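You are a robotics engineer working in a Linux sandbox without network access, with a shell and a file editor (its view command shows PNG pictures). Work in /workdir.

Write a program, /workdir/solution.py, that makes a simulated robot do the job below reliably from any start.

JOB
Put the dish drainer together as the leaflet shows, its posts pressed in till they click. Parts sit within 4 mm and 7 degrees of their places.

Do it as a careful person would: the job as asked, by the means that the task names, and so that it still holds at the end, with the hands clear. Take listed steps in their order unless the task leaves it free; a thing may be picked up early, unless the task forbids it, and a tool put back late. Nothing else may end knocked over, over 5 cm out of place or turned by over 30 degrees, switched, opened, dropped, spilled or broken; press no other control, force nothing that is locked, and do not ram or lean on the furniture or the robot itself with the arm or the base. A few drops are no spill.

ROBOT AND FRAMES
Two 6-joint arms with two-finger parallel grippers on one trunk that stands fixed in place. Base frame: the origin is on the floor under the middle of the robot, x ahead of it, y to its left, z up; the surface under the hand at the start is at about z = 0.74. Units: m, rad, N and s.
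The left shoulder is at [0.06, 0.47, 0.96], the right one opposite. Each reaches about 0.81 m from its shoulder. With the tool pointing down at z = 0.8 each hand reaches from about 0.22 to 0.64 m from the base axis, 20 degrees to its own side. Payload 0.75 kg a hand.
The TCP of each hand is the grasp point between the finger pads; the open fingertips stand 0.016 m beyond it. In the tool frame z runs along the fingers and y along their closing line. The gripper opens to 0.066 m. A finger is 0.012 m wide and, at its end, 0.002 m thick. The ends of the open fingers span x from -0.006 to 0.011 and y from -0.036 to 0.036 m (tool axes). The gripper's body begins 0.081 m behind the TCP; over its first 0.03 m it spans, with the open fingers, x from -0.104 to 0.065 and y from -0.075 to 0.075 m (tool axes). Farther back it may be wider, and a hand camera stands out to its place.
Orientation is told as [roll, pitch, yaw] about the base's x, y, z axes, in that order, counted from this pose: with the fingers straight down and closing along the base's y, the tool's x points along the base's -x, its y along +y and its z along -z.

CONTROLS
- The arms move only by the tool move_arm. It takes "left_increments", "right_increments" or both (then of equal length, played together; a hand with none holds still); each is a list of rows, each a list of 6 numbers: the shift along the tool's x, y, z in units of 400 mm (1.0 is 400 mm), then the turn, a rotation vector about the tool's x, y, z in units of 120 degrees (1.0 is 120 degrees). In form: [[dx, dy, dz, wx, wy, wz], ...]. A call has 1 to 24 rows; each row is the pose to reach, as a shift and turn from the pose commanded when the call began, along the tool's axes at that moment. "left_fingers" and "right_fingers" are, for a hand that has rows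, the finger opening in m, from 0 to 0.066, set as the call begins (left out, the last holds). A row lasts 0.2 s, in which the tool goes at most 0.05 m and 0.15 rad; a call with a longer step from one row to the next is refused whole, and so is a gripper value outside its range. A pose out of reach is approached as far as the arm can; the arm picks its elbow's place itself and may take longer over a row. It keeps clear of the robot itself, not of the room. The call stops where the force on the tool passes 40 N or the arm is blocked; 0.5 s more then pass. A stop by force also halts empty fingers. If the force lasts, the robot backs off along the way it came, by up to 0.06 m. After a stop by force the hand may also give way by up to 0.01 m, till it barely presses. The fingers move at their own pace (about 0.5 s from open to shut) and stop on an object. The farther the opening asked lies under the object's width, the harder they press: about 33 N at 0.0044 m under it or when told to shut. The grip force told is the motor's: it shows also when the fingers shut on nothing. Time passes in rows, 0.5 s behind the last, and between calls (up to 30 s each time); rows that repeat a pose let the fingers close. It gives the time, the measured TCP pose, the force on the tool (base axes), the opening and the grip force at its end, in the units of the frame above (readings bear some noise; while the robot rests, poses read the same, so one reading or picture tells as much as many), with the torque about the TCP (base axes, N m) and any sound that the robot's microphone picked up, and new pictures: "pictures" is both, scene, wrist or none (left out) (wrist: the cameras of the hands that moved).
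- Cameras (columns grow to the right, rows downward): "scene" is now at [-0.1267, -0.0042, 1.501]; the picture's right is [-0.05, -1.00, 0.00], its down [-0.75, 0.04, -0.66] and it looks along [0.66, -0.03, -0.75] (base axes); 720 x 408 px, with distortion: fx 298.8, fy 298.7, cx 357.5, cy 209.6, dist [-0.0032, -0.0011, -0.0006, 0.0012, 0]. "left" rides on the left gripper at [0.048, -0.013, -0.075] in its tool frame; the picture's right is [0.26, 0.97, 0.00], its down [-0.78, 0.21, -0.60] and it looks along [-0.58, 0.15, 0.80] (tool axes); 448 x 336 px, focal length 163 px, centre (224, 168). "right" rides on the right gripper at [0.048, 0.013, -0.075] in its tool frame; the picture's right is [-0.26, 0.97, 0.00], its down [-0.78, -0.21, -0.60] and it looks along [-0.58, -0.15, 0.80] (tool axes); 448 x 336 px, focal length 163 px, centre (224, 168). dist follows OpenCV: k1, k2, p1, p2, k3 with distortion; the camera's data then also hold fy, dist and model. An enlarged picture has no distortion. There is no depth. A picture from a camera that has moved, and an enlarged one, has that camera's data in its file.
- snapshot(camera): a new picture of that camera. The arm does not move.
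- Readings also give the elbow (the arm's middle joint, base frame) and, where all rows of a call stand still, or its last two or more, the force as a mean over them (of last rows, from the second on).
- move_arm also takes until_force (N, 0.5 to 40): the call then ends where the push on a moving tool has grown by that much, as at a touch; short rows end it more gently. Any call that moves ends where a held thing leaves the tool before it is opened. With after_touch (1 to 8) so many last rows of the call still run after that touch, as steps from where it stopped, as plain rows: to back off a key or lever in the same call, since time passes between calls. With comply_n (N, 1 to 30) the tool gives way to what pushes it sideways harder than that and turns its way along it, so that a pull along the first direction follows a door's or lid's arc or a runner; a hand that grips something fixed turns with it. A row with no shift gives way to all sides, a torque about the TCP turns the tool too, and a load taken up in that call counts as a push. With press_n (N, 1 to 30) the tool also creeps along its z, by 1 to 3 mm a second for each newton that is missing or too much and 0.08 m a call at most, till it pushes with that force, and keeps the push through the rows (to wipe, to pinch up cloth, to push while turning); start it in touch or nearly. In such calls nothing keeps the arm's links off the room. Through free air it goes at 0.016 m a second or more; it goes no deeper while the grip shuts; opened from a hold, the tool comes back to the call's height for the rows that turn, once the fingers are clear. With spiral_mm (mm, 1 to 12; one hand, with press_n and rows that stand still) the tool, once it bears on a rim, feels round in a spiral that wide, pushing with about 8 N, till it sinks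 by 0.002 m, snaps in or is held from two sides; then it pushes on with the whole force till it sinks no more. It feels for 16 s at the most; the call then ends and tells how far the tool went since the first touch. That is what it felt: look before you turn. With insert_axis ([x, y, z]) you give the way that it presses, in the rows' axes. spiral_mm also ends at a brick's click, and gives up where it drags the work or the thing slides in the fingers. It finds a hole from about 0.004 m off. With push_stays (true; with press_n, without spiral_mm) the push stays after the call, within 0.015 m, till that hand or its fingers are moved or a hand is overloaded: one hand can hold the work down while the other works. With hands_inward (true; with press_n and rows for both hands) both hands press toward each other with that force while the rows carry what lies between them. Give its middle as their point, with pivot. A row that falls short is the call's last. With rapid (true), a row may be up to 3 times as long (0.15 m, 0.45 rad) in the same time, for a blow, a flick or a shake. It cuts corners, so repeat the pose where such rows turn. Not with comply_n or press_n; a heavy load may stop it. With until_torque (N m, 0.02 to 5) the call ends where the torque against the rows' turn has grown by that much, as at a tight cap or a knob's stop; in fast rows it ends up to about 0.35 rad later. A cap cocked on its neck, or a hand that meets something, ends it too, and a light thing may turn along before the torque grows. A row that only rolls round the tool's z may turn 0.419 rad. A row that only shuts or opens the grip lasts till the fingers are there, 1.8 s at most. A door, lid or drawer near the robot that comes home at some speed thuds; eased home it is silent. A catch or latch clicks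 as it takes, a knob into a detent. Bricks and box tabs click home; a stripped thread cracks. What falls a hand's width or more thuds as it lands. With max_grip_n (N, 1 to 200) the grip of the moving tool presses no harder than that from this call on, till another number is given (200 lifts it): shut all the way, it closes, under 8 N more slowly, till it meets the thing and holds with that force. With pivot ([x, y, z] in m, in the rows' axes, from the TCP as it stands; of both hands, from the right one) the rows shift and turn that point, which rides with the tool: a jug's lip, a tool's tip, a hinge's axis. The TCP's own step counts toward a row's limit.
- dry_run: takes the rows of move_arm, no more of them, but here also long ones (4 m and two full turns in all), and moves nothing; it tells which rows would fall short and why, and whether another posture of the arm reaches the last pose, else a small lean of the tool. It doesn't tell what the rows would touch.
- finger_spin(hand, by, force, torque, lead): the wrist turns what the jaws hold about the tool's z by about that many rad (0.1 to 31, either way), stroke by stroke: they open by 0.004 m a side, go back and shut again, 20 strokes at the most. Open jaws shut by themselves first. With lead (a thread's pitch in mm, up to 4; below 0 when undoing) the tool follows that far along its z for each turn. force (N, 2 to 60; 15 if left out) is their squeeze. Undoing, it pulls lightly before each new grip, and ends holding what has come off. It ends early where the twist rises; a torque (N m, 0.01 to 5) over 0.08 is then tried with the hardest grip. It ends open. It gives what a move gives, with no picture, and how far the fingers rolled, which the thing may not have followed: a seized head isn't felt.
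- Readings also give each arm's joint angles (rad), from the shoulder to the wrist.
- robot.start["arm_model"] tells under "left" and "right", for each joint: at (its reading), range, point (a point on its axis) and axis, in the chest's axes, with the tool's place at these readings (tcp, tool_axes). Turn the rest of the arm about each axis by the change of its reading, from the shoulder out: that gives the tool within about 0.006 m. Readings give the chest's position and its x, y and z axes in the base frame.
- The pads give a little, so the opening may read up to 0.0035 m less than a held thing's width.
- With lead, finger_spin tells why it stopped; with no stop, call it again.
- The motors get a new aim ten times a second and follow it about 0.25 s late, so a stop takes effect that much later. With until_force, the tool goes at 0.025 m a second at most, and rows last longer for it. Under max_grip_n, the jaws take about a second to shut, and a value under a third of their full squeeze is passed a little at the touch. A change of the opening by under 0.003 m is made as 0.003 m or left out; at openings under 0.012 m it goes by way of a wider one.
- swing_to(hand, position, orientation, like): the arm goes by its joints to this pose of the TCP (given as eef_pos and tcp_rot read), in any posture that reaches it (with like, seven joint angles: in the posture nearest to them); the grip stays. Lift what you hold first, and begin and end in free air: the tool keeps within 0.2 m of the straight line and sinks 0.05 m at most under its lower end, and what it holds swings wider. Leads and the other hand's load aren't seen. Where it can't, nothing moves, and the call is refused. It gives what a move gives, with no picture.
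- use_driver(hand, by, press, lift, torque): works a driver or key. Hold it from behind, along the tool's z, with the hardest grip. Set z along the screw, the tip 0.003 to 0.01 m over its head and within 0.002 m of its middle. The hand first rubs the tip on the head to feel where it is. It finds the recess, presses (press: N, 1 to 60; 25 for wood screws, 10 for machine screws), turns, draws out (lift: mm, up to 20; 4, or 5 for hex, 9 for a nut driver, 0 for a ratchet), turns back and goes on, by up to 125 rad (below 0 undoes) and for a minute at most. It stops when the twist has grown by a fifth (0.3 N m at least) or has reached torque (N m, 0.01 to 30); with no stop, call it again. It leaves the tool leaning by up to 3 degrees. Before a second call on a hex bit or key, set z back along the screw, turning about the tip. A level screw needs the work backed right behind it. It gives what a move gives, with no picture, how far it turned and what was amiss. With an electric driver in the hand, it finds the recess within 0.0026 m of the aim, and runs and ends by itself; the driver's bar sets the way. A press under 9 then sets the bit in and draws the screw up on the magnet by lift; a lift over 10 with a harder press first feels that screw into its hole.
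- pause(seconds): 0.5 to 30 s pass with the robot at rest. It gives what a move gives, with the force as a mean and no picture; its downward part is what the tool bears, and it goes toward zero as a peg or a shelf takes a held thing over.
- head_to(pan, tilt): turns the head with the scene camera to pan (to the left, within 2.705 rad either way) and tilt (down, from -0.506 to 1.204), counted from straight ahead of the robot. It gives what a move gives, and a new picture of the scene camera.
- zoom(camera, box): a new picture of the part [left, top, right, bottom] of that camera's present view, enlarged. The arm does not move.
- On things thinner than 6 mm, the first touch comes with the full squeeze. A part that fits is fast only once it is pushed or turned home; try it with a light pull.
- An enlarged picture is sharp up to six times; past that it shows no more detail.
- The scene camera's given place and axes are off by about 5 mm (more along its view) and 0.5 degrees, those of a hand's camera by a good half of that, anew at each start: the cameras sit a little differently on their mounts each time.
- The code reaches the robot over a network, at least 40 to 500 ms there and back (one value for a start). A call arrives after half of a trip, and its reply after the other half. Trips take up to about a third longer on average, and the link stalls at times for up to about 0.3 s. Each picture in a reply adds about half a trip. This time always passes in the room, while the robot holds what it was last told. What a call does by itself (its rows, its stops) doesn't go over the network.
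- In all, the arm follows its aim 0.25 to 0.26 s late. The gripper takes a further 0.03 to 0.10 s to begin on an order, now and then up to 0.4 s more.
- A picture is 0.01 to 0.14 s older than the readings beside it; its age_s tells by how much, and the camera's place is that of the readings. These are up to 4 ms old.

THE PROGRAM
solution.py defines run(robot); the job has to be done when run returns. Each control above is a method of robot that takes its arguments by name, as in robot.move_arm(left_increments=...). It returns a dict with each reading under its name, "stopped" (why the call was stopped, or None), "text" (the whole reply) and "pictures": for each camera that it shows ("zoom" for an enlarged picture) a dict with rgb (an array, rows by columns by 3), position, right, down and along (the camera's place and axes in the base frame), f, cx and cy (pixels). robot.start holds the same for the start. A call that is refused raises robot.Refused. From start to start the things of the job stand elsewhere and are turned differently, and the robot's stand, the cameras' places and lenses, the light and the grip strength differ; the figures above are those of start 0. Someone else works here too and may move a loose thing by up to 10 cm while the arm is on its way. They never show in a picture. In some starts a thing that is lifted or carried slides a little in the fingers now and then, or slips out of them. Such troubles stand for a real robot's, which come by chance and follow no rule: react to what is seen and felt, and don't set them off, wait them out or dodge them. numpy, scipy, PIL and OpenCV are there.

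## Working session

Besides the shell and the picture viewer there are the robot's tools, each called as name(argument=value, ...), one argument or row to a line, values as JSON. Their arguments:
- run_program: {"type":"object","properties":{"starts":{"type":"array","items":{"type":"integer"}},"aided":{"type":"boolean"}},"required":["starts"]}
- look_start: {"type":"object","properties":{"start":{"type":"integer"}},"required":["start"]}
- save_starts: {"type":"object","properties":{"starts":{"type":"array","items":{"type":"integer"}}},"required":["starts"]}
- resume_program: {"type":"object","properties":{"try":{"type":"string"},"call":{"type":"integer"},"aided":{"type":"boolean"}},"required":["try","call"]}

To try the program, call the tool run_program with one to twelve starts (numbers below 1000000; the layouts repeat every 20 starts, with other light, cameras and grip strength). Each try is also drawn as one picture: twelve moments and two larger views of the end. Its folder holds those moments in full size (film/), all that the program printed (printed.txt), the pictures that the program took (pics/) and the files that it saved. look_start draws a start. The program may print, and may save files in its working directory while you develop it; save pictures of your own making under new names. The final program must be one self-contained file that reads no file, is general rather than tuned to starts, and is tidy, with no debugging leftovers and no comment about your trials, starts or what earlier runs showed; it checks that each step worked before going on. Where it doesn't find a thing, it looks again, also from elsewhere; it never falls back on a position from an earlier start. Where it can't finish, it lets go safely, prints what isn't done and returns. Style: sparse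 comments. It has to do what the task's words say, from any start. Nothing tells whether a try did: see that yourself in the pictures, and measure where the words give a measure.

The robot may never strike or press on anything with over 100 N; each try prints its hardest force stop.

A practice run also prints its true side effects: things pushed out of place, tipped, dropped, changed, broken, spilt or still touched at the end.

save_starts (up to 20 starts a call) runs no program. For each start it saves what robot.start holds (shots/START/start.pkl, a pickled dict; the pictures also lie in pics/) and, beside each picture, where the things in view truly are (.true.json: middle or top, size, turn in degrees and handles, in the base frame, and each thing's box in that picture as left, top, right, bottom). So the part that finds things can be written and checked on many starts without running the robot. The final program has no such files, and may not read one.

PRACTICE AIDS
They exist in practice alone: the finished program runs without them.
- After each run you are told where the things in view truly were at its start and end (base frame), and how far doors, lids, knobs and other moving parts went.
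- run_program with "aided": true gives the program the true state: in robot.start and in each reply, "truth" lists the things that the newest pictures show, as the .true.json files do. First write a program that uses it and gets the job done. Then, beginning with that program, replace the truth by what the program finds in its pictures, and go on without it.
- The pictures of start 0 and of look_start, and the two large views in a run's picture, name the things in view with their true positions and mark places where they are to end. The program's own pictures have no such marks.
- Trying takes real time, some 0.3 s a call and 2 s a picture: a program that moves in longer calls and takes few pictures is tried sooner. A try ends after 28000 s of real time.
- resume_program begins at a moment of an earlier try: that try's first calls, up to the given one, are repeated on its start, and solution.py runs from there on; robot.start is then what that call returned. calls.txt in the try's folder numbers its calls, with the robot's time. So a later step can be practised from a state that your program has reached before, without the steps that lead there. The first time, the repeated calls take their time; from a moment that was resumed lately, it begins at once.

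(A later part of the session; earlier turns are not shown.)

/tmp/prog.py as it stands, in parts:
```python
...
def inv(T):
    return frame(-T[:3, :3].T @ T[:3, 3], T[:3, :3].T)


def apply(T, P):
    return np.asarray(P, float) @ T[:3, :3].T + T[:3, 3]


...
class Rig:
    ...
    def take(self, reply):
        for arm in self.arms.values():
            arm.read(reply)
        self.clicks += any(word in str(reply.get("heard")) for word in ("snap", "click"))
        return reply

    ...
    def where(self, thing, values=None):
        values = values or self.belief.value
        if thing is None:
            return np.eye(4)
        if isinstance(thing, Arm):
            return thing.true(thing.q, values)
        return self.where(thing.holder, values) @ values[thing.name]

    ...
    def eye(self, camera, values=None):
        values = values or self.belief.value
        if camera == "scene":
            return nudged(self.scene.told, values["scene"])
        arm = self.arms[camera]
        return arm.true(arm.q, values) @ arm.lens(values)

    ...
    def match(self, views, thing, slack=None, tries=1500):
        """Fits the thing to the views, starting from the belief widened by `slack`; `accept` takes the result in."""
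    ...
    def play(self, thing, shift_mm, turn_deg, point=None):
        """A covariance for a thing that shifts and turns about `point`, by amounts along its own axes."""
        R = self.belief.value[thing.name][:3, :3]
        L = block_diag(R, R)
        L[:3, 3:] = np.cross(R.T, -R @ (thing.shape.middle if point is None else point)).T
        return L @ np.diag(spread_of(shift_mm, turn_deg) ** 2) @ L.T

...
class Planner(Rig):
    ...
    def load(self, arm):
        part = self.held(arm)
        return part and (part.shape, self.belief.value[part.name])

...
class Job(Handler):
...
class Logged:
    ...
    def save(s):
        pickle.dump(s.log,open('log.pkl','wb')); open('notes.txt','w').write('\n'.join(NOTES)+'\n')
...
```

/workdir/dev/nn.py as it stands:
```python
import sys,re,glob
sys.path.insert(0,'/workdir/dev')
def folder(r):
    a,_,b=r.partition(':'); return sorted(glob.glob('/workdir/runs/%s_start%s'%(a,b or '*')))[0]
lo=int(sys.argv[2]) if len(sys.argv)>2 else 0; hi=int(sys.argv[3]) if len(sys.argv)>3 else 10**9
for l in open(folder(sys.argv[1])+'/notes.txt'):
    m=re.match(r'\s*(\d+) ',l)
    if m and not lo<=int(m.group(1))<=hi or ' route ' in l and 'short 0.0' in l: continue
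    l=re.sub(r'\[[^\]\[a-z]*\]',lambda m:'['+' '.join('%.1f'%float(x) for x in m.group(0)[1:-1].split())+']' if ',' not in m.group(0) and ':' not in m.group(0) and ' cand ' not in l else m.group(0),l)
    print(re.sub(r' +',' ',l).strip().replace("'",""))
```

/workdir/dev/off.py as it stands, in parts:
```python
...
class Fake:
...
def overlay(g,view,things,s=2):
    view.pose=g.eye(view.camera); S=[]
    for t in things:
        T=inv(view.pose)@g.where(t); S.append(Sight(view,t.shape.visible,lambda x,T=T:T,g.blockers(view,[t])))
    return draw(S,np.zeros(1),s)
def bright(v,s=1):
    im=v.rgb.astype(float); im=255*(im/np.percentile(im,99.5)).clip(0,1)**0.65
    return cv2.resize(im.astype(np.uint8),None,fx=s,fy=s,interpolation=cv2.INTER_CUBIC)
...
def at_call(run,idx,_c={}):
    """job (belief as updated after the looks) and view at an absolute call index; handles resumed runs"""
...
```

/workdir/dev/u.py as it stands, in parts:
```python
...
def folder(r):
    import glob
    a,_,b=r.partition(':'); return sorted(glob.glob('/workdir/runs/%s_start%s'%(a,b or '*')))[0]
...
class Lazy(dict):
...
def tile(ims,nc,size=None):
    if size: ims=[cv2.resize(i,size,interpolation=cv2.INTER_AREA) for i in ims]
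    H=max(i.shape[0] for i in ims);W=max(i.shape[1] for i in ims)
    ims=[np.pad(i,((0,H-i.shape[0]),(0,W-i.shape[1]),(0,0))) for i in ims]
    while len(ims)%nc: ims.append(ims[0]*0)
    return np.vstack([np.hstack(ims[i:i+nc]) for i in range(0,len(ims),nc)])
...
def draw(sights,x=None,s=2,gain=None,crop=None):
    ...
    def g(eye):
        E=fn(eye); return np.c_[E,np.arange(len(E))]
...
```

run_program(
  starts=[2,4,5,9,10,14],
  aided=true,
)

```text
start 2: the program ran to its end; ended at 502 s after 256 calls; force stops 0; side effects: none; picture: runs/036_start2/film.png
truly, at the start (base frame, m): drainer base middle [0.414, -0.002, 0.753], turned -91.0 degrees; plate hoop middle [0.384, 0.428, 0.794], turned -98.0 degrees; plate hoop middle [0.379, 0.392, 0.794], turned -98.0 degrees; plate hoop middle [0.373, 0.356, 0.794], turned -98.0 degrees; plate hoop middle [0.368, 0.321, 0.794], turned -98.0 degrees; plate hoop middle [0.363, 0.285, 0.794], turned -98.0 degrees; plate hoop middle [0.358, 0.25, 0.794], turned -98.0 degrees; teal cutlery cup middle [0.271, -0.286, 0.786], turned -176.0 degrees; cup divider middle [0.395, -0.22, 0.8], turned -91.0 degrees; cup divider middle [0.343, -0.219, 0.8], turned -91.0 degrees; yellow sponge dish middle [0.418, -0.352, 0.763], turned -169.0 degrees; teal glass post middle [0.5, -0.225, 0.807], turned -91.0 degrees; teal glass post middle [0.498, -0.281, 0.807], turned -91.0 degrees; teal glass post middle [0.497, -0.337, 0.807], turned -91.0 degrees; teal glass post middle [0.496, -0.393, 0.807], turned -91.0 degrees; post board middle [0.413, -0.308, 0.754], turned -91.0 degrees
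truly, at the end (base frame, m): drainer base middle [0.414, -0.003, 0.753], turned -91.0 degrees; plate hoop middle [0.384, 0.428, 0.794], turned -98.0 degrees; plate hoop middle [0.379, 0.392, 0.794], turned -98.0 degrees; plate hoop middle [0.373, 0.356, 0.794], turned -98.0 degrees; plate hoop middle [0.368, 0.321, 0.794], turned -98.0 degrees; plate hoop middle [0.363, 0.285, 0.794], turned -98.0 degrees; plate hoop middle [0.358, 0.25, 0.794], turned -98.0 degrees; teal cutlery cup middle [0.38, -0.127, 0.788], turned 89.0 degrees; cup divider middle [0.396, -0.22, 0.8], turned -92.0 degrees; cup divider middle [0.346, -0.218, 0.8], turned -92.0 degrees; yellow sponge dish middle [0.418, -0.352, 0.763], turned -169.0 degrees; teal glass post middle [0.487, -0.046, 0.806], turned -102.0 degrees; teal glass post middle [0.499, -0.281, 0.807], turned -92.0 degrees; teal glass post middle [0.498, -0.337, 0.807], turned -91.0 degrees; teal glass post middle [0.496, -0.393, 0.807], turned -91.0 degrees; hoop board middle [0.371, 0.339, 0.758], turned -98.0 degrees
  49 DROP cutlery cup [ 0.27 -0.29  0.91] 5/29
  49 TROUBLE dropped
  59 FOUND cutlery cup [ 230.81 -317.8   778.56] tilt 0 False
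  75 DROP cutlery cup [ 0.26 -0.27  0.93] 12/29
  75 TROUBLE dropped
  85 FOUND cutlery cup [ 246.31 -264.05  783.84] tilt 13 False
 101 DROP cutlery cup [ 0.25 -0.26  0.91] 7/25
 101 TROUBLE dropped
 111 FOUND cutlery cup [ 244.31 -271.02  778.8 ] tilt 0 False
 168 PLACED cutlery cup [0.47 0.18 0.64]
 176 OK cutlery cup
 225 PLACED post 1 [0.54 0.22 0.2 ]
 225 POKE post 1 right 0.10257890836580699 4
 256 OK post 1
 256 cpu 101 calls 257

start 4: the program ran to its end; ended at 546 s after 268 calls; force stops 0; side effects: none; picture: runs/036_start4/film.png
truly, at the start (base frame, m): drainer base middle [0.49, 0.016, 0.753], turned -88.0 degrees; plate hoop middle [0.446, 0.423, 0.794], turned -84.0 degrees; plate hoop middle [0.45, 0.388, 0.794], turned -84.0 degrees; plate hoop middle [0.453, 0.352, 0.794], turned -84.0 degrees; plate hoop middle [0.457, 0.316, 0.794], turned -84.0 degrees; plate hoop middle [0.461, 0.28, 0.794], turned -84.0 degrees; plate hoop middle [0.464, 0.244, 0.794], turned -84.0 degrees; teal cutlery cup middle [0.407, -0.425, 0.788], turned -140.0 degrees; cup divider middle [0.44, -0.205, 0.8], turned -92.0 degrees; cup divider middle [0.388, -0.203, 0.8], turned -92.0 degrees; yellow sponge dish middle [0.438, -0.29, 0.763], turned -92.0 degrees; teal glass post middle [0.545, -0.211, 0.807], turned -92.0 degrees; teal glass post middle [0.543, -0.267, 0.807], turned -92.0 degrees; teal glass post middle [0.542, -0.323, 0.807], turned -92.0 degrees; teal glass post middle [0.54, -0.379, 0.807], turned -92.0 degrees; hoop board middle [0.455, 0.334, 0.758], turned -84.0 degrees
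truly, at the end (base frame, m): drainer base middle [0.49, 0.016, 0.753], turned -88.0 degrees; plate hoop middle [0.446, 0.423, 0.794], turned -84.0 degrees; plate hoop middle [0.45, 0.388, 0.794], turned -84.0 degrees; plate hoop middle [0.453, 0.352, 0.794], turned -84.0 degrees; plate hoop middle [0.457, 0.316, 0.794], turned -84.0 degrees; plate hoop middle [0.461, 0.28, 0.794], turned -84.0 degrees; plate hoop middle [0.464, 0.244, 0.794], turned -84.0 degrees; teal cutlery cup middle [0.463, -0.109, 0.788], turned 92.0 degrees; cup divider middle [0.44, -0.205, 0.8], turned -92.0 degrees; cup divider middle [0.388, -0.203, 0.8], turned -92.0 degrees; yellow sponge dish middle [0.438, -0.29, 0.763], turned -92.0 degrees; teal glass post middle [0.545, -0.211, 0.807], turned -92.0 degrees; teal glass post middle [0.543, -0.266, 0.807], turned -92.0 degrees; teal glass post middle [0.542, -0.322, 0.807], turned -92.0 degrees; teal glass post middle [0.54, -0.378, 0.807], turned -92.0 degrees; hoop board middle [0.455, 0.334, 0.758], turned -84.0 degrees
  48 DROP cutlery cup [ 0.42 -0.43  0.88] 4/25
  48 TROUBLE dropped
  58 FOUND cutlery cup [ 437.01 -435.74  786.34] tilt 8 False
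  74 DROP cutlery cup [ 0.44 -0.43  0.91] 5/26
  74 TROUBLE dropped
  84 FOUND cutlery cup [ 436.54 -458.19  784.2 ] tilt 6 False
 100 DROP cutlery cup [ 0.45 -0.43  0.94] 14/46
 100 TROUBLE dropped
 110 FOUND cutlery cup [ 449.13 -456.25  778.29] tilt 0 False
 153 PLACED cutlery cup [ 0.27 -0.34  0.21]
 161 OK cutlery cup
 169 TROUBLE the post 1 is not where it was
 185 TROUBLE the post 1 is not where it was
 201 TROUBLE the post 1 is not where it was
 217 TROUBLE the post 1 is not where it was
 233 TROUBLE the post 1 is not where it was
 249 TROUBLE the post 1 is not where it was
 265 TROUBLE the post 1 is not where it was
 265 FAILED post 1 the post 1 is not where it was
 268 cpu 115 calls 269

start 5: the program ran to its end; ended at 459 s after 260 calls; force stops 0; side effects: none; picture: runs/036_start5/film.png
truly, at the start (base frame, m): drainer base middle [0.439, 0.104, 0.753], turned -88.0 degrees; plate hoop middle [0.459, 0.524, 0.794], turned -98.0 degrees; plate hoop middle [0.454, 0.489, 0.794], turned -98.0 degrees; plate hoop middle [0.449, 0.453, 0.794], turned -98.0 degrees; plate hoop middle [0.444, 0.417, 0.794], turned -98.0 degrees; plate hoop middle [0.439, 0.382, 0.794], turned -98.0 degrees; plate hoop middle [0.434, 0.346, 0.794], turned -98.0 degrees; teal cutlery cup middle [0.417, -0.339, 0.788], turned -8.0 degrees; cup divider middle [0.44, -0.117, 0.8], turned -90.0 degrees; cup divider middle [0.388, -0.117, 0.8], turned -90.0 degrees; yellow sponge dish middle [0.356, -0.216, 0.763], turned 118.0 degrees; teal glass post middle [0.545, -0.12, 0.807], turned -90.0 degrees; teal glass post middle [0.545, -0.176, 0.807], turned -90.0 degrees; teal glass post middle [0.545, -0.232, 0.807], turned -90.0 degrees; teal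 glass post middle [0.545, -0.288, 0.807], turned -90.0 degrees; post board middle [0.46, -0.205, 0.754], turned -90.0 degrees
truly, at the end (base frame, m): drainer base middle [0.439, 0.104, 0.753], turned -88.0 degrees; plate hoop middle [0.459, 0.524, 0.794], turned -98.0 degrees; plate hoop middle [0.454, 0.489, 0.794], turned -98.0 degrees; plate hoop middle [0.449, 0.453, 0.794], turned -98.0 degrees; plate hoop middle [0.444, 0.417, 0.794], turned -98.0 degrees; plate hoop middle [0.439, 0.382, 0.794], turned -98.0 degrees; plate hoop middle [0.434, 0.346, 0.794], turned -98.0 degrees; teal cutlery cup middle [0.411, -0.02, 0.788], turned 92.0 degrees; cup divider middle [0.439, -0.106, 0.8], turned -89.0 degrees; cup divider middle [0.388, -0.117, 0.8], turned -90.0 degrees; yellow sponge dish middle [0.349, -0.211, 0.763], turned 124.0 degrees; teal glass post middle [0.517, -0.019, 0.806], turned -48.0 degrees; teal glass post middle [0.545, -0.176, 0.807], turned -90.0 degrees; teal glass post middle [0.545, -0.232, 0.807], turned -90.0 degrees; teal glass post middle [0.545, -0.288, 0.807], turned -90.0 degrees; hoop board middle [0.447, 0.435, 0.758], turned -98.0 degrees
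  49 DROP cutlery cup [ 0.42 -0.34  0.91] 5/32
  49 TROUBLE dropped
  59 FOUND cutlery cup [ 406.83 -342.44  786.75] tilt 8 False
  75 DROP cutlery cup [ 0.44 -0.28  0.92] 13/33
  75 TROUBLE dropped
  85 FOUND cutlery cup [ 442.58 -275.88  789.03] tilt 0 False
 101 DROP cutlery cup [ 0.45 -0.2   0.91] 12/29
 101 TROUBLE dropped
 111 FOUND cutlery cup [ 442.43 -199.88  788.28] tilt 0 False
 168 PLACED cutlery cup [1.08 0.13 0.66]
 175 OK cutlery cup
 230 PLACED post 1 [0.28 0.63 0.18]
 230 POKE post 1 right 0.22583413670882876 3
 260 OK post 1
 260 cpu 102 calls 261

start 9: the program ran to its end; ended at 459 s after 244 calls; force stops 0; side effects: drainer cup was dropped, not set down; picture: runs/036_start9/film.png
truly, at the start (base frame, m): drainer base middle [0.437, 0.06, 0.753], turned -179.0 degrees; plate hoop middle [0.407, 0.454, 0.794], turned -62.0 degrees; plate hoop middle [0.424, 0.423, 0.794], turned -62.0 degrees; plate hoop middle [0.441, 0.391, 0.794], turned -62.0 degrees; plate hoop middle [0.458, 0.359, 0.794], turned -62.0 degrees; plate hoop middle [0.475, 0.328, 0.794], turned -62.0 degrees; plate hoop middle [0.492, 0.296, 0.794], turned -62.0 degrees; teal cutlery cup middle [0.4, -0.347, 0.79], turned 65.0 degrees; cup divider middle [0.448, -0.152, 0.8], turned -91.0 degrees; cup divider middle [0.396, -0.15, 0.8], turned -91.0 degrees; yellow sponge dish middle [0.339, -0.247, 0.762], turned 102.0 degrees; teal glass post middle [0.553, -0.157, 0.807], turned -91.0 degrees; teal glass post middle [0.551, -0.213, 0.807], turned -91.0 degrees; teal glass post middle [0.55, -0.269, 0.807], turned -91.0 degrees; teal glass post middle [0.549, -0.325, 0.807], turned -91.0 degrees; post board middle [0.466, -0.24, 0.754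], turned -91.0 degrees
truly, at the end (base frame, m): drainer base middle [0.437, 0.06, 0.753], turned -179.0 degrees; plate hoop middle [0.407, 0.454, 0.794], turned -62.0 degrees; plate hoop middle [0.424, 0.423, 0.794], turned -62.0 degrees; plate hoop middle [0.441, 0.391, 0.794], turned -62.0 degrees; plate hoop middle [0.458, 0.359, 0.794], turned -62.0 degrees; plate hoop middle [0.475, 0.328, 0.794], turned -62.0 degrees; plate hoop middle [0.492, 0.296, 0.794], turned -62.0 degrees; teal cutlery cup middle [0.312, 0.091, 0.788], turned 1.0 degrees; cup divider middle [0.448, -0.152, 0.8], turned -91.0 degrees; cup divider middle [0.396, -0.15, 0.8], turned -91.0 degrees; yellow sponge dish middle [0.339, -0.247, 0.762], turned 102.0 degrees; teal glass post middle [0.396, -0.015, 0.806], turned -90.0 degrees; teal glass post middle [0.551, -0.213, 0.807], turned -91.0 degrees; teal glass post middle [0.55, -0.269, 0.807], turned -91.0 degrees; teal glass post middle [0.549, -0.325, 0.807], turned -91.0 degrees; hoop board middle [0.45, 0.375, 0.758], turned -62.0 degrees
  49 DROP cutlery cup [ 0.41 -0.32  0.93] 10/32
  49 TROUBLE dropped
  60 FOUND cutlery cup [ 419.36 -327.71  787.44] tilt 0 False
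  77 DROP cutlery cup [ 0.42 -0.33  0.92] 5/33
  77 TROUBLE dropped
  88 FOUND cutlery cup [ 419.83 -326.48  786.38] tilt 0 False
 105 DROP cutlery cup [ 0.42 -0.32  0.93] 8/33
 105 TROUBLE dropped
 116 FOUND cutlery cup [ 427.12 -319.4   785.61] tilt 0 False
 160 PLACED cutlery cup [ 0.8  -0.34  0.13]
 167 OK cutlery cup
 218 PLACED post 1 [0.62 0.25 0.47]
 218 POKE post 1 right 0.025267296242329252 5
 244 OK post 1
 244 cpu 99 calls 245

start 10: the program ran to its end; ended at 459 s after 262 calls; force stops 0; side effects: none; picture: runs/036_start10/film.png
truly, at the start (base frame, m): drainer base middle [0.527, 0.012, 0.753], turned -93.0 degrees; plate hoop middle [0.526, 0.426, 0.794], turned -89.0 degrees; plate hoop middle [0.527, 0.39, 0.794], turned -89.0 degrees; plate hoop middle [0.527, 0.354, 0.794], turned -89.0 degrees; plate hoop middle [0.528, 0.318, 0.794], turned -89.0 degrees; plate hoop middle [0.529, 0.282, 0.794], turned -89.0 degrees; plate hoop middle [0.529, 0.246, 0.794], turned -89.0 degrees; teal cutlery cup middle [0.453, -0.419, 0.79], turned 165.0 degrees; cup divider middle [0.503, -0.213, 0.8], turned -92.0 degrees; cup divider middle [0.451, -0.211, 0.8], turned -92.0 degrees; yellow sponge dish middle [0.389, -0.296, 0.761], turned 68.0 degrees; teal glass post middle [0.608, -0.22, 0.807], turned -92.0 degrees; teal glass post middle [0.606, -0.276, 0.807], turned -92.0 degrees; teal glass post middle [0.604, -0.332, 0.807], turned -92.0 degrees; teal glass post middle [0.602, -0.388, 0.807], turned -92.0 degrees; folded teal t-shirt middle [0.505, -0.755, 0.771], turned -89.0 degrees
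truly, at the end (base frame, m): drainer base middle [0.527, 0.012, 0.753], turned -93.0 degrees; plate hoop middle [0.526, 0.426, 0.794], turned -89.0 degrees; plate hoop middle [0.527, 0.39, 0.794], turned -89.0 degrees; plate hoop middle [0.527, 0.354, 0.794], turned -89.0 degrees; plate hoop middle [0.528, 0.318, 0.794], turned -89.0 degrees; plate hoop middle [0.529, 0.282, 0.794], turned -89.0 degrees; plate hoop middle [0.529, 0.246, 0.794], turned -89.0 degrees; teal cutlery cup middle [0.489, -0.11, 0.788], turned -93.0 degrees; cup divider middle [0.502, -0.214, 0.8], turned -92.0 degrees; cup divider middle [0.45, -0.212, 0.8], turned -92.0 degrees; yellow sponge dish middle [0.389, -0.297, 0.761], turned 68.0 degrees; teal glass post middle [0.594, -0.118, 0.806], turned -43.0 degrees; teal glass post middle [0.605, -0.276, 0.807], turned -92.0 degrees; teal glass post middle [0.603, -0.332, 0.807], turned -92.0 degrees; teal glass post middle [0.601, -0.388, 0.807], turned -92.0 degrees; post board middle [0.519, -0.302, 0.754], turned -92.0 degrees
  51 DROP cutlery cup [ 0.49 -0.36  0.92] 13/32
  51 TROUBLE dropped
  61 FOUND cutlery cup [ 478.1  -373.28  787.39] tilt 0 False
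  78 DROP cutlery cup [ 0.5  -0.32  0.91] 13/35
  78 TROUBLE dropped
  88 FOUND cutlery cup [ 496.92 -316.39  787.19] tilt 0 False
 107 DROP cutlery cup [ 0.5  -0.31  0.91] 8/30
 107 TROUBLE dropped
 117 FOUND cutlery cup [ 499.38 -305.64  787.2 ] tilt 0 False
 168 PLACED cutlery cup [ 0.79 -0.2   0.18]
 176 OK cutlery cup
 232 PLACED post 1 [0.11 0.59 0.35]
 232 POKE post 1 right 0.20963872404469933 8
 262 OK post 1
 262 cpu 99 calls 263

start 14: the program ran to its end; ended at 361 s after 204 calls; force stops 0; side effects: none; picture: runs/036_start14/film.png
truly, at the start (base frame, m): drainer base middle [0.43, 0.015, 0.753], turned -90.0 degrees; plate hoop middle [0.393, 0.427, 0.794], turned -97.0 degrees; plate hoop middle [0.389, 0.391, 0.794], turned -97.0 degrees; plate hoop middle [0.384, 0.355, 0.794], turned -97.0 degrees; plate hoop middle [0.38, 0.319, 0.794], turned -97.0 degrees; plate hoop middle [0.376, 0.284, 0.794], turned -97.0 degrees; plate hoop middle [0.371, 0.248, 0.794], turned -97.0 degrees; teal cutlery cup middle [0.324, -0.407, 0.79], turned -102.0 degrees; cup divider middle [0.399, -0.217, 0.8], turned -89.0 degrees; cup divider middle [0.347, -0.218, 0.8], turned -89.0 degrees; yellow sponge dish middle [0.43, -0.308, 0.763], turned 8.0 degrees; teal glass post middle [0.504, -0.218, 0.807], turned -89.0 degrees; teal glass post middle [0.505, -0.274, 0.807], turned -89.0 degrees; teal glass post middle [0.506, -0.33, 0.807], turned -89.0 degrees; teal glass post middle [0.507, -0.386, 0.807], turned -89.0 degrees; hoop board middle [0.382, 0.337, 0.758], turned -97.0 degrees
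truly, at the end (base frame, m): drainer base middle [0.43, 0.015, 0.753], turned -90.0 degrees; plate hoop middle [0.393, 0.427, 0.794], turned -97.0 degrees; plate hoop middle [0.389, 0.391, 0.794], turned -97.0 degrees; plate hoop middle [0.384, 0.355, 0.794], turned -97.0 degrees; plate hoop middle [0.38, 0.319, 0.794], turned -97.0 degrees; plate hoop middle [0.376, 0.284, 0.794], turned -97.0 degrees; plate hoop middle [0.371, 0.248, 0.794], turned -97.0 degrees; teal cutlery cup middle [0.315, -0.32, 0.778], turned 178.0 degrees; cup divider middle [0.399, -0.217, 0.8], turned -89.0 degrees; cup divider middle [0.347, -0.218, 0.8], turned -89.0 degrees; yellow sponge dish middle [0.43, -0.308, 0.763], turned 8.0 degrees; teal glass post middle [0.504, 0.057, 0.806], turned 29.0 degrees; teal glass post middle [0.505, -0.274, 0.807], turned -89.0 degrees; teal glass post middle [0.506, -0.33, 0.807], turned -89.0 degrees; teal glass post middle [0.507, -0.386, 0.807], turned -89.0 degrees; hoop board middle [0.382, 0.337, 0.758], turned -97.0 degrees
  49 DROP cutlery cup [ 0.33 -0.4   0.91] 8/47
  49 TROUBLE dropped
  60 FOUND cutlery cup [ 297.59 -405.76  787.  ] tilt 9 False
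  77 DROP cutlery cup [ 0.31 -0.39  0.92] 8/25
  77 TROUBLE dropped
  88 FOUND cutlery cup [ 319.25 -316.05  776.8 ] tilt 90 False
  91 TROUBLE no hand can bring the cutlery cup to its place
  98 TROUBLE no hand can bring the cutlery cup to its place
 105 TROUBLE no hand can bring the cutlery cup to its place
 112 TROUBLE no hand can bring the cutlery cup to its place
 119 TROUBLE no hand can bring the cutlery cup to its place
 119 FAILED cutlery cup no hand can bring the cutlery cup to its place
 175 PLACED post 1 [0.39 1.12 0.39]
 175 POKE post 1 left 0.10037826885957421 4
 204 OK post 1
 204 cpu 106 calls 205
```

```bash
cd /workdir/dev; python nn.py 036:4 158 205; cat k3.py
```

```text
158 see hoop board [scene] 0 s0.74 n325 m117 x0.4
159 see post board [scene] 0 s0.80 n229 m92 x1.4
160 see cutlery cup [scene] 0 s0.86 n280 m70 x0.6
161 see sponge dish [scene] 0 s0.72 n260 m50 x0.3
161 see sponge dish [scene] 1 s0.73 n260 m51 x0.1
161 OK cutlery cup
162 plan [19.2 right 43, 8.8 left 50]
162 FETCH post 1 right 19.20 lean 35 [9.6 0.0 53.2]
166 watch post board s0.81 n209 m87 x0.9
169 see post board [scene] 0 s0.94 n207 m113 x0.9
169 see post 1 [right, scene] 0 s0.30 n68 m-1 x1.0
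169 see post 1 [right, scene] 1 s0.37 n67 m2 x0.6
169 TROUBLE the post 1 is not where it was
173 see base [scene] 0 s0.86 n497 m168 x0.8
174 see hoop board [scene] 0 s0.75 n325 m118 x0.3
175 see post board [scene] 0 s0.80 n229 m91 x1.4
176 see sponge dish [scene] 0 s0.73 n260 m52 x0.3
176 see sponge dish [scene] 1 s0.73 n260 m52 x0.1
177 see post 1 [scene] 0 s0.88 n65 m25 x1.3
178 plan [19.2 right 43, 8.8 left 50]
178 FETCH post 1 right 19.16 lean 34 [9.6 0.0 53.2]
182 watch post board s0.80 n210 m84 x0.8
185 see post board [scene] 0 s0.84 n207 m90 x0.9
185 see post 1 [right, scene] 0 s0.37 n67 m3 x0.7
185 see post 1 [right, scene] 1 s0.41 n66 m2 x0.6
185 TROUBLE the post 1 is not where it was
189 see base [scene] 0 s0.86 n497 m166 x0.7
190 see hoop board [scene] 0 s0.76 n325 m120 x0.2
191 see post board [scene] 0 s0.80 n230 m91 x1.2
192 see sponge dish [scene] 0 s0.72 n260 m49 x0.3
192 see sponge dish [scene] 1 s0.72 n260 m50 x0.1
193 see post 1 [scene] 0 s0.88 n65 m21 x1.3
194 plan [19.2 right 43, 8.8 left 50]
194 FETCH post 1 right 19.16 lean 34 [9.6 0.0 53.2]
198 watch post board s0.80 n209 m87 x0.7
201 see post board [scene] 0 s0.85 n208 m93 x0.8
201 see post 1 [right, scene] 0 s0.36 n68 m3 x0.6
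201 see post 1 [right, scene] 1 s0.37 n68 m-1 x0.6
201 TROUBLE the post 1 is not where it was
205 see base [scene] 0 s0.86 n497 m166 x0.7
from off import *
def lastpic(run,idx,cam='scene'):
    L=load(run)
    i=max(k for k in range(idx+1) if L[k][0]=='zoom' and (L[k][1]['camera']=='scene')==(cam=='scene'))
    return bright(View(L[i][2]['pictures']['zoom']))
if __name__=='__main__':
    ims=[]
    for a in sys.argv[1:]:
        r,s,i=a.split(':'); L=load(r+':'+s); i=int(i)
        i=max(k for k in range(i+1) if L[k][0]=='zoom')
        im=bright(View(L[i][2]['pictures']['zoom'])); im=cv2.resize(im,None,fx=300/im.shape[0],fy=300/im.shape[0],interpolation=cv2.INTER_AREA); cv2.putText(im,'%s:%s:%d'%(r,s,i),(3,14),0,0.5,(255,0,0),1); ims.append(im)
    save('v',tile(ims,3))
```

```bash
cd /workdir/dev; python k4.py "036:14:90:cutlery cup"; python nn.py 036:14 77 92 | cut -c1-200
```

```text
cutlery cup at [ 0.32 -0.32  0.78] z axis [ 0.42  0.91 -0.  ] reachable 13
   clear -14.5 108 1 [ inf 5.11] [inf inf] lean 43
   clear -14.5 109 1 [ inf 5.11] [inf inf] lean 43
   clear -14.7 106 1 [ inf 5.23] [inf inf] lean 48
   clear -15.2 94 0 [ inf 5.08] [inf inf] lean 43
   clear -15.2 95 0 [ inf 5.08] [inf inf] lean 43
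77 DROP cutlery cup [0.3 -0.4 0.9] 8/25
77 TROUBLE dropped
81 see base [scene] 0 s0.82 n568 m176 x1.1
82 see hoop board [scene] 0 s0.80 n317 m137 x0.1
83 see post board [scene] 0 s0.71 n233 m77 x1.2
84 cand cutlery cup 7.5 [ 0.34 -0.28 0.78] -116 90 s0.86 n216 m70 x0.5
84 cand cutlery cup 7.5 [ 0.28 -0.34 0.82] -155 92 s0.41 n151 m5 x1.5
84 cand cutlery cup 7.5 [ 0.3 -0.35 0.78] 65 90 s0.87 n323 m81 x0.5
84 cand cutlery cup 7.2 [ 0.3 -0.26 0.83] -74 90 s0.45 n224 m19 x4.0
84 cand cutlery cup 7.1 [ 0.33 -0.27 0.79] -92 88 s0.57 n242 m26 x0.8
84 cand cutlery cup 7.0 [ 0.29 -0.34 0.79] -140 93 s0.55 n343 m25 x0.8
84 cand cutlery cup 6.3 [ 0.32 -0.27 0.8 ] -34 86 s0.58 n189 m27 x1.9
84 cand cutlery cup 6.2 [ 0.31 -0.33 0.79] -122 46 s0.39 n297 m3 x0.3
84 cand cutlery cup 6.2 [ 0.28 -0.34 0.81] 158 95 s0.58 n189 m27 x1.9
84 cand cutlery cup 6.1 [ 0.28 -0.34 0.8 ] 159 95 s0.58 n189 m28 x0.9
84 cand cutlery cup 6.1 [ 0.32 -0.3 0.79] -114 41 s0.45 n289 m11 x1.0
84 cand cutlery cup 6.1 [ 0.31 -0.3 0.79] -108 36 s0.38 n297 m3 x1.1
84 cand cutlery cup 6.0 [ 0.28 -0.27 0.85] -3 133 s0.44 n197 m9 x0.4
84 cand cutlery cup 6.0 [ 0.32 -0.27 0.8 ] -35 85 s0.58 n189 m26 x0.9
84 cand cutlery cup 5.8 [ 0.29 -0.34 0.8 ] 72 94 s0.69 n343 m28 x1.8
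84 cand cutlery cup 5.7 [ 0.27 -0.3 0.85] 109 144 s0.46 n197 m13 x1.2
84 cand cutlery cup 5.7 [ 0.34 -0.28 0.78] 64 89 s0.88 n230 m73 x3.3
84 cand cutlery cup 5.7 [ 0.31 -0.27 0.82] -82 74 s0.35 n343 m13 x1.6
84 cand cutlery cup 5.6 [ 0.31 -0.27 0.81] -87 75 s0.31 n297 m6 x2.6
84 cand cutlery cup 5.6 [ 0.26 -0.33 0.84] -167 102 s0.42 n243 m7 x1.9
87 rival [0.3 -0.3 0.8] 90 s0.92 n439 m142 x1.1
87 rival [0.3 -0.3 0.8] 90 s0.92 n338 m136 x1.1
87 rival [0.3 -0.3 0.8] 90 s0.92 n338 m136 x1.1
87 rival [0.3 -0.3 0.8] 94 s0.39 n369 m12 x1.0
87 rival [0.3 -0.3 0.8] 90 s0.92 n441 m143 x1.1
87 rival [0.3 -0.3 0.8] 98 s0.39 n403 m-13 x0.9
87 rival [0.3 -0.3 0.8] 86 s0.39 n369 m11 x1.0
87 rival [0.3 -0.3 0.8] 90 s0.92 n338 m136 x1.4
88 FOUND cutlery cup [319.2 -316.1 776.8] tilt 90 False
89 see sponge dish [scene] 0 s0.85 n256 m72 x0.4
91 TROUBLE no hand can bring the cutlery cup to its place
92 see base [scene] 0 s0.83 n568 m184 x1.0
```

```bash
cd /workdir/dev; cat > k8.py <<'EOF'
from off import *
ims=[]
for a in sys.argv[1:]:
    r,s,i,name=a.split(':'); g,v=at_call(r+':'+s,int(i))
    im=bright(v); ims.append(cv2.resize(im,None,fx=400/im.shape[0],fy=400/im.shape[0]))
    im=overlay(g,v,[g.by[n] for n in name.split(',')],2); im=im[0] if isinstance(im,list) else im; ims.append(cv2.resize(im,None,fx=400/im.shape[0],fy=400/im.shape[0],interpolation=cv2.INTER_AREA))
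save('v',tile(ims,2))
EOF
python k8.py "036:4:168:post 1" "036:4:169:post 1" "036:14:86:cutlery cup"; ls pics | head
```

```text
ls: cannot access 'pics': No such file or directory
```

View /workdir/dev/pics/v.png

```text
The path /workdir/dev/pics/v.png does not exist. Please provide a valid path.
```

View /workdir/pics/v.png

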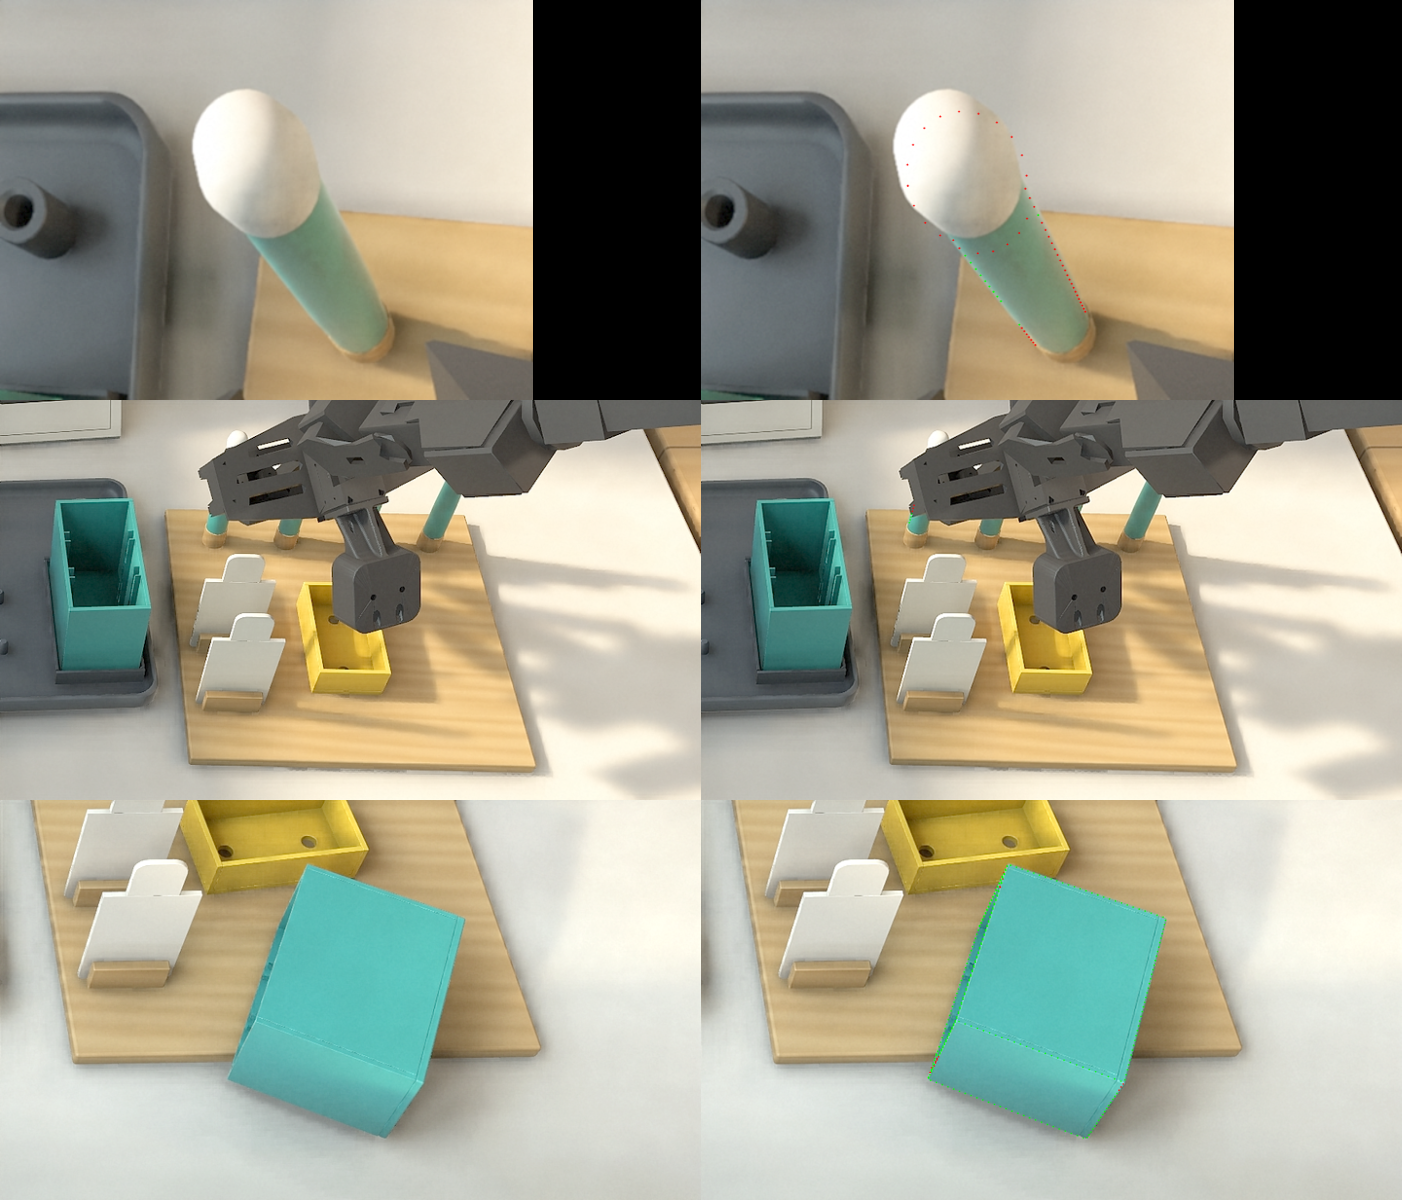

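```bash
cd /workdir/dev; cat > k9.py <<'EOF'
from off import *
import collections
for run in sys.argv[1:]:
    L=load(run); g=Job(Fake(L[0][2])); by={t.name:t for t in g.things}; by.update(g.arms); R=collections.defaultdict(list)
    notes=[l for l in open(folder(run)+'/notes.txt') if ' see ' in l]
    for i,(n,k,r,v) in enumerate(L):
        if 'left_eef_pos' in r: g.take(r)
        if v:
            g.belief.value.update(v[0])
            for name,(h,kn) in v[1].items(): by[name].holder=by.get(h); by[name].known=kn
        if n=='zoom' and k['camera']!='scene':
            p=r['pictures']['zoom']; E=inv(g.eye(k['camera']))
            for l in notes:
                if i<=int(l.split()[0])<=i+2 and k['camera'] in l:
                    name=l.split('see ')[1].split(' [')[0]; P=apply(E,apply(g.where(by[name]),by[name].shape.cloud))
                    if P[:,2].min()>0.02: R[name.split()[0]].append((p['f']/P[:,2].min()/1e3,p['f']/P[:,2].mean()/1e3,float(l.split(' s')[-1].split()[0])))
    print(run,p['rgb'].shape)
    for k,v in R.items():
        v=np.array(v); print('  ',k,len(v),'near px/mm',np.percentile(v[:,0],[10,50,90,100]),'mean',np.percentile(v[:,1],[50,100]),'support',np.percentile(v[:,2],[0,10,50]))
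EOF
python k9.py 034:124 034:135 036:4
```

```text
034:124 (336, 448, 3)
   base 62 near px/mm [1.39 2.72 4.95 6.89] mean [1.59 2.18] support [0.61 0.68 0.79]
   hoop 60 near px/mm [2.03 2.86 4.17 5.81] mean [1.9  3.11] support [0.54 0.65 0.71]
   sponge 8 near px/mm [1.98 3.61 3.91 4.22] mean [2.46 3.21] support [0.68 0.68 0.75]
   cutlery 14 near px/mm [1.94 2.14 4.94 6.  ] mean [1.69 2.01] support [0.76 0.76 0.77]
   divider 12 near px/mm [2.07 3.82 4.46 5.18] mean [2.46 3.63] support [0.88 0.88 0.9 ]
   post 38 near px/mm [2.04 3.02 5.97 8.76] mean [2.44 5.87] support [0.51 0.7  0.82]
034:135 (336, 448, 3)
   base 62 near px/mm [1.48 2.76 5.18 8.44] mean [1.54 2.18] support [0.59 0.67 0.75]
   hoop 53 near px/mm [1.98 2.91 3.25 6.68] mean [1.93 3.24] support [0.53 0.64 0.75]
   sponge 10 near px/mm [1.99 3.63 3.77 4.24] mean [2.48 3.26] support [0.73 0.73 0.73]
   cutlery 14 near px/mm [1.94 2.14 4.4  5.24] mean [1.69 1.9 ] support [0.74 0.74 0.77]
   divider 12 near px/mm [2.09 3.72 4.37 5.13] mean [2.41 3.62] support [0.8  0.81 0.88]
   post 38 near px/mm [2.03 2.97 4.27 8.52] mean [2.38 5.8 ] support [0.69 0.74 0.82]
036:4 (336, 448, 3)
   base 18 near px/mm [1.39 1.59 2.8  3.95] mean [1.   1.79] support [0.74 0.79 0.85]
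   cutlery 17 near px/mm [2.12 3.3  5.05 5.05] mean [1.82 1.87] support [0.68 0.68 0.7 ]
   post 14 near px/mm [7.27 7.32 7.4  7.41] mean [4.28 4.36] support [0.3  0.32 0.37]
```

```bash
cd /workdir/dev; cat > k10.py <<'EOF'
from off import *
ims=[]
def fitted(run,i,name,slack=2):
    g,v=at_call(run,i); t=g.by[name]
    f=g.match([v],t,g.play(t,slack,slack),3000); return g,v,t,f
if __name__=='__main__':
  for a in sys.argv[1:]:
    r,s,i,name=a.split(':'); g,v,t,f=fitted(r+':'+s,int(i),name); print(a,f.support,f.count)
    im=draw(f.sights,f.x,2); im=im[0] if isinstance(im,list) else im; ims.append(cv2.resize(im,None,fx=480/im.shape[0],fy=480/im.shape[0],interpolation=cv2.INTER_AREA))
  save('v',tile(ims,2))
EOF
python nn.py 034:124 | grep "see post [0-9]" | head -40
```

```text
623 see post 1 [right, scene] 0 s0.92 n91 m34 x1.3
649 see post 1 [right, scene, left] 0 s0.89 n136 m51 x1.1
662 see post 1 [right, scene, left] 0 s0.81 n113 m39 x1.2
671 see post 1 [scene, right] 0 s0.91 n102 m36 x1.1
675 see post 1 [left, scene] 0 s0.79 n94 m27 x0.6
701 see post 1 [left, scene, right] 0 s0.88 n172 m67 x1.3
718 see post 1 [left, scene, right] 0 s0.89 n149 m60 x0.6
732 see post 1 [scene, left] 0 s0.92 n128 m49 x0.9
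739 see post 2 [right, scene] 0 s0.85 n71 m27 x1.2
766 see post 2 [right, scene, left] 0 s0.88 n155 m62 x1.7
779 see post 2 [right, scene, left] 0 s0.83 n138 m50 x0.9
794 see post 2 [scene, right] 0 s0.90 n130 m50 x0.8
800 see post 3 [right, scene] 0 s0.87 n111 m40 x1.1
826 see post 3 [right, scene, left] 0 s0.86 n136 m49 x1.4
840 see post 3 [right, scene, left] 0 s0.80 n115 m37 x0.8
854 see post 3 [scene, right] 0 s0.88 n109 m36 x0.8
859 see post 4 [right, scene] 0 s0.61 n100 m18 x0.9
859 see post 4 [right, scene] 1 s0.51 n114 m16 x1.0
882 see post 4 [right, scene, left] 0 s0.81 n132 m45 x0.9
898 see post 4 [right, scene, left] 0 s0.78 n113 m36 x1.3
918 see post 4 [scene, right] 0 s0.79 n85 m24 x0.4
935 see post 1 [scene] 0 s0.92 n65 m23 x0.7
936 see post 2 [scene] 0 s0.91 n65 m23 x0.4
937 see post 3 [scene] 0 s0.86 n64 m21 x0.3
938 see post 4 [scene] 0 s0.86 n62 m20 x0.4
```

```bash
cd /workdir/dev; python k10.py "034:124:858:post 4" "034:124:799:post 3" "036:4:168:post 1" "034:124:918:post 4"
```

```text
034:124:858:post 4 0.48643451317623265 57
034:124:799:post 3 0.9512181853920391 62
036:4:168:post 1 0.32148594914771983 61
034:124:918:post 4 0.5496369401317628 36
```

View /workdir/pics/v.png

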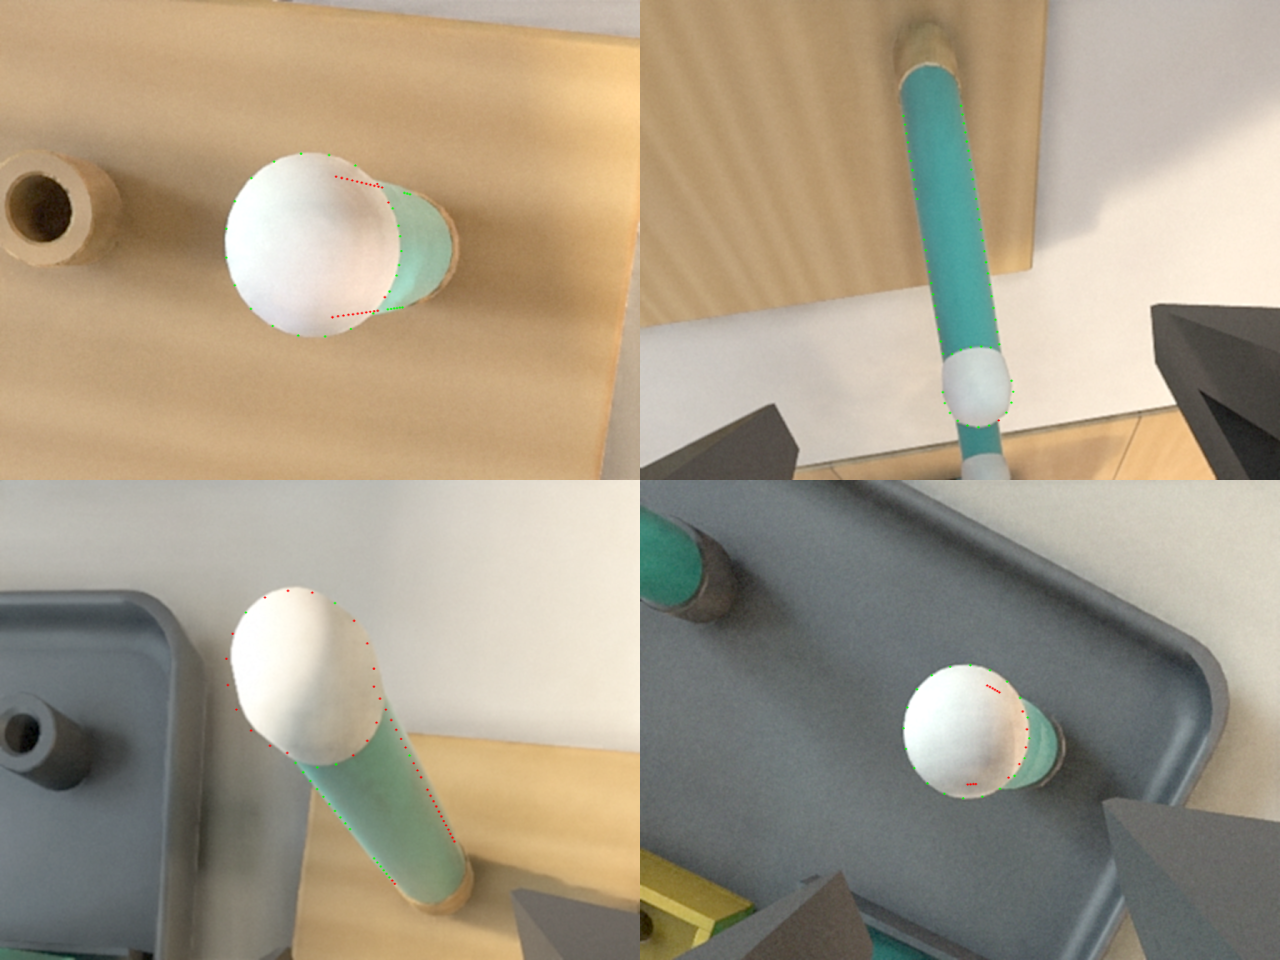

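```bash
cd /workdir/dev; cat > k11.py <<'EOF'
from k10 import *
import re,itertools
cases=[]
for run in ('034:124','034:135','034:141','034:106','036:4','036:9'):
    L=load(run)
    for l in open(folder(run)+'/notes.txt'):
        m=re.match(r'\s*(\d+) +see (post \d) \[([^\]]*)\] 0',l)
        if m:
            cams=m.group(3).replace("'",'').split(', '); i=int(m.group(1))
            for k,c in enumerate(cams):
                if c!='scene' and len(cams)==2 and (run!='036:4' or i<170): cases.append((run,i-len(cams)+1+k,m.group(2)))
out=[]
for run,i,name in cases:
    g,v,t,f=fitted(run,i,name,1.5)
    if f.count<20: continue
    s=f.sights[0]; T=s.place(f.x); out.append((run,i,v,T,s.blockers,f.support))
    v.cache={}
pickle.dump([(r,i,dict(rgb=v.rgb,f=v.f,cx=v.centre[0]+.5,cy=v.centre[1]+.5,position=[0,0,0],right=[1,0,0],down=[0,1,0],along=[0,0,1]),T,b,s) for r,i,v,T,b,s in out],open('/tmp/postviews.pkl','wb'))
print(len(out),np.sort([o[-1] for o in out]))
EOF
time python k11.py
```

```text
43 [0.32 0.37 0.37 0.4  0.42 0.46 0.47 0.49 0.51 0.53 0.53 0.56 0.57 0.6  0.63 0.64 0.74 0.75 0.75 0.78 0.78 0.78 0.81 0.82 0.84 0.85 0.85 0.86 0.88 0.9  0.9  0.91 0.91 0.92 0.92 0.92 0.93 0.93 0.94
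 0.94 0.95 0.95 0.96]
real	1m26.608s
user	1m29.929s
sys	0m0.914s
```

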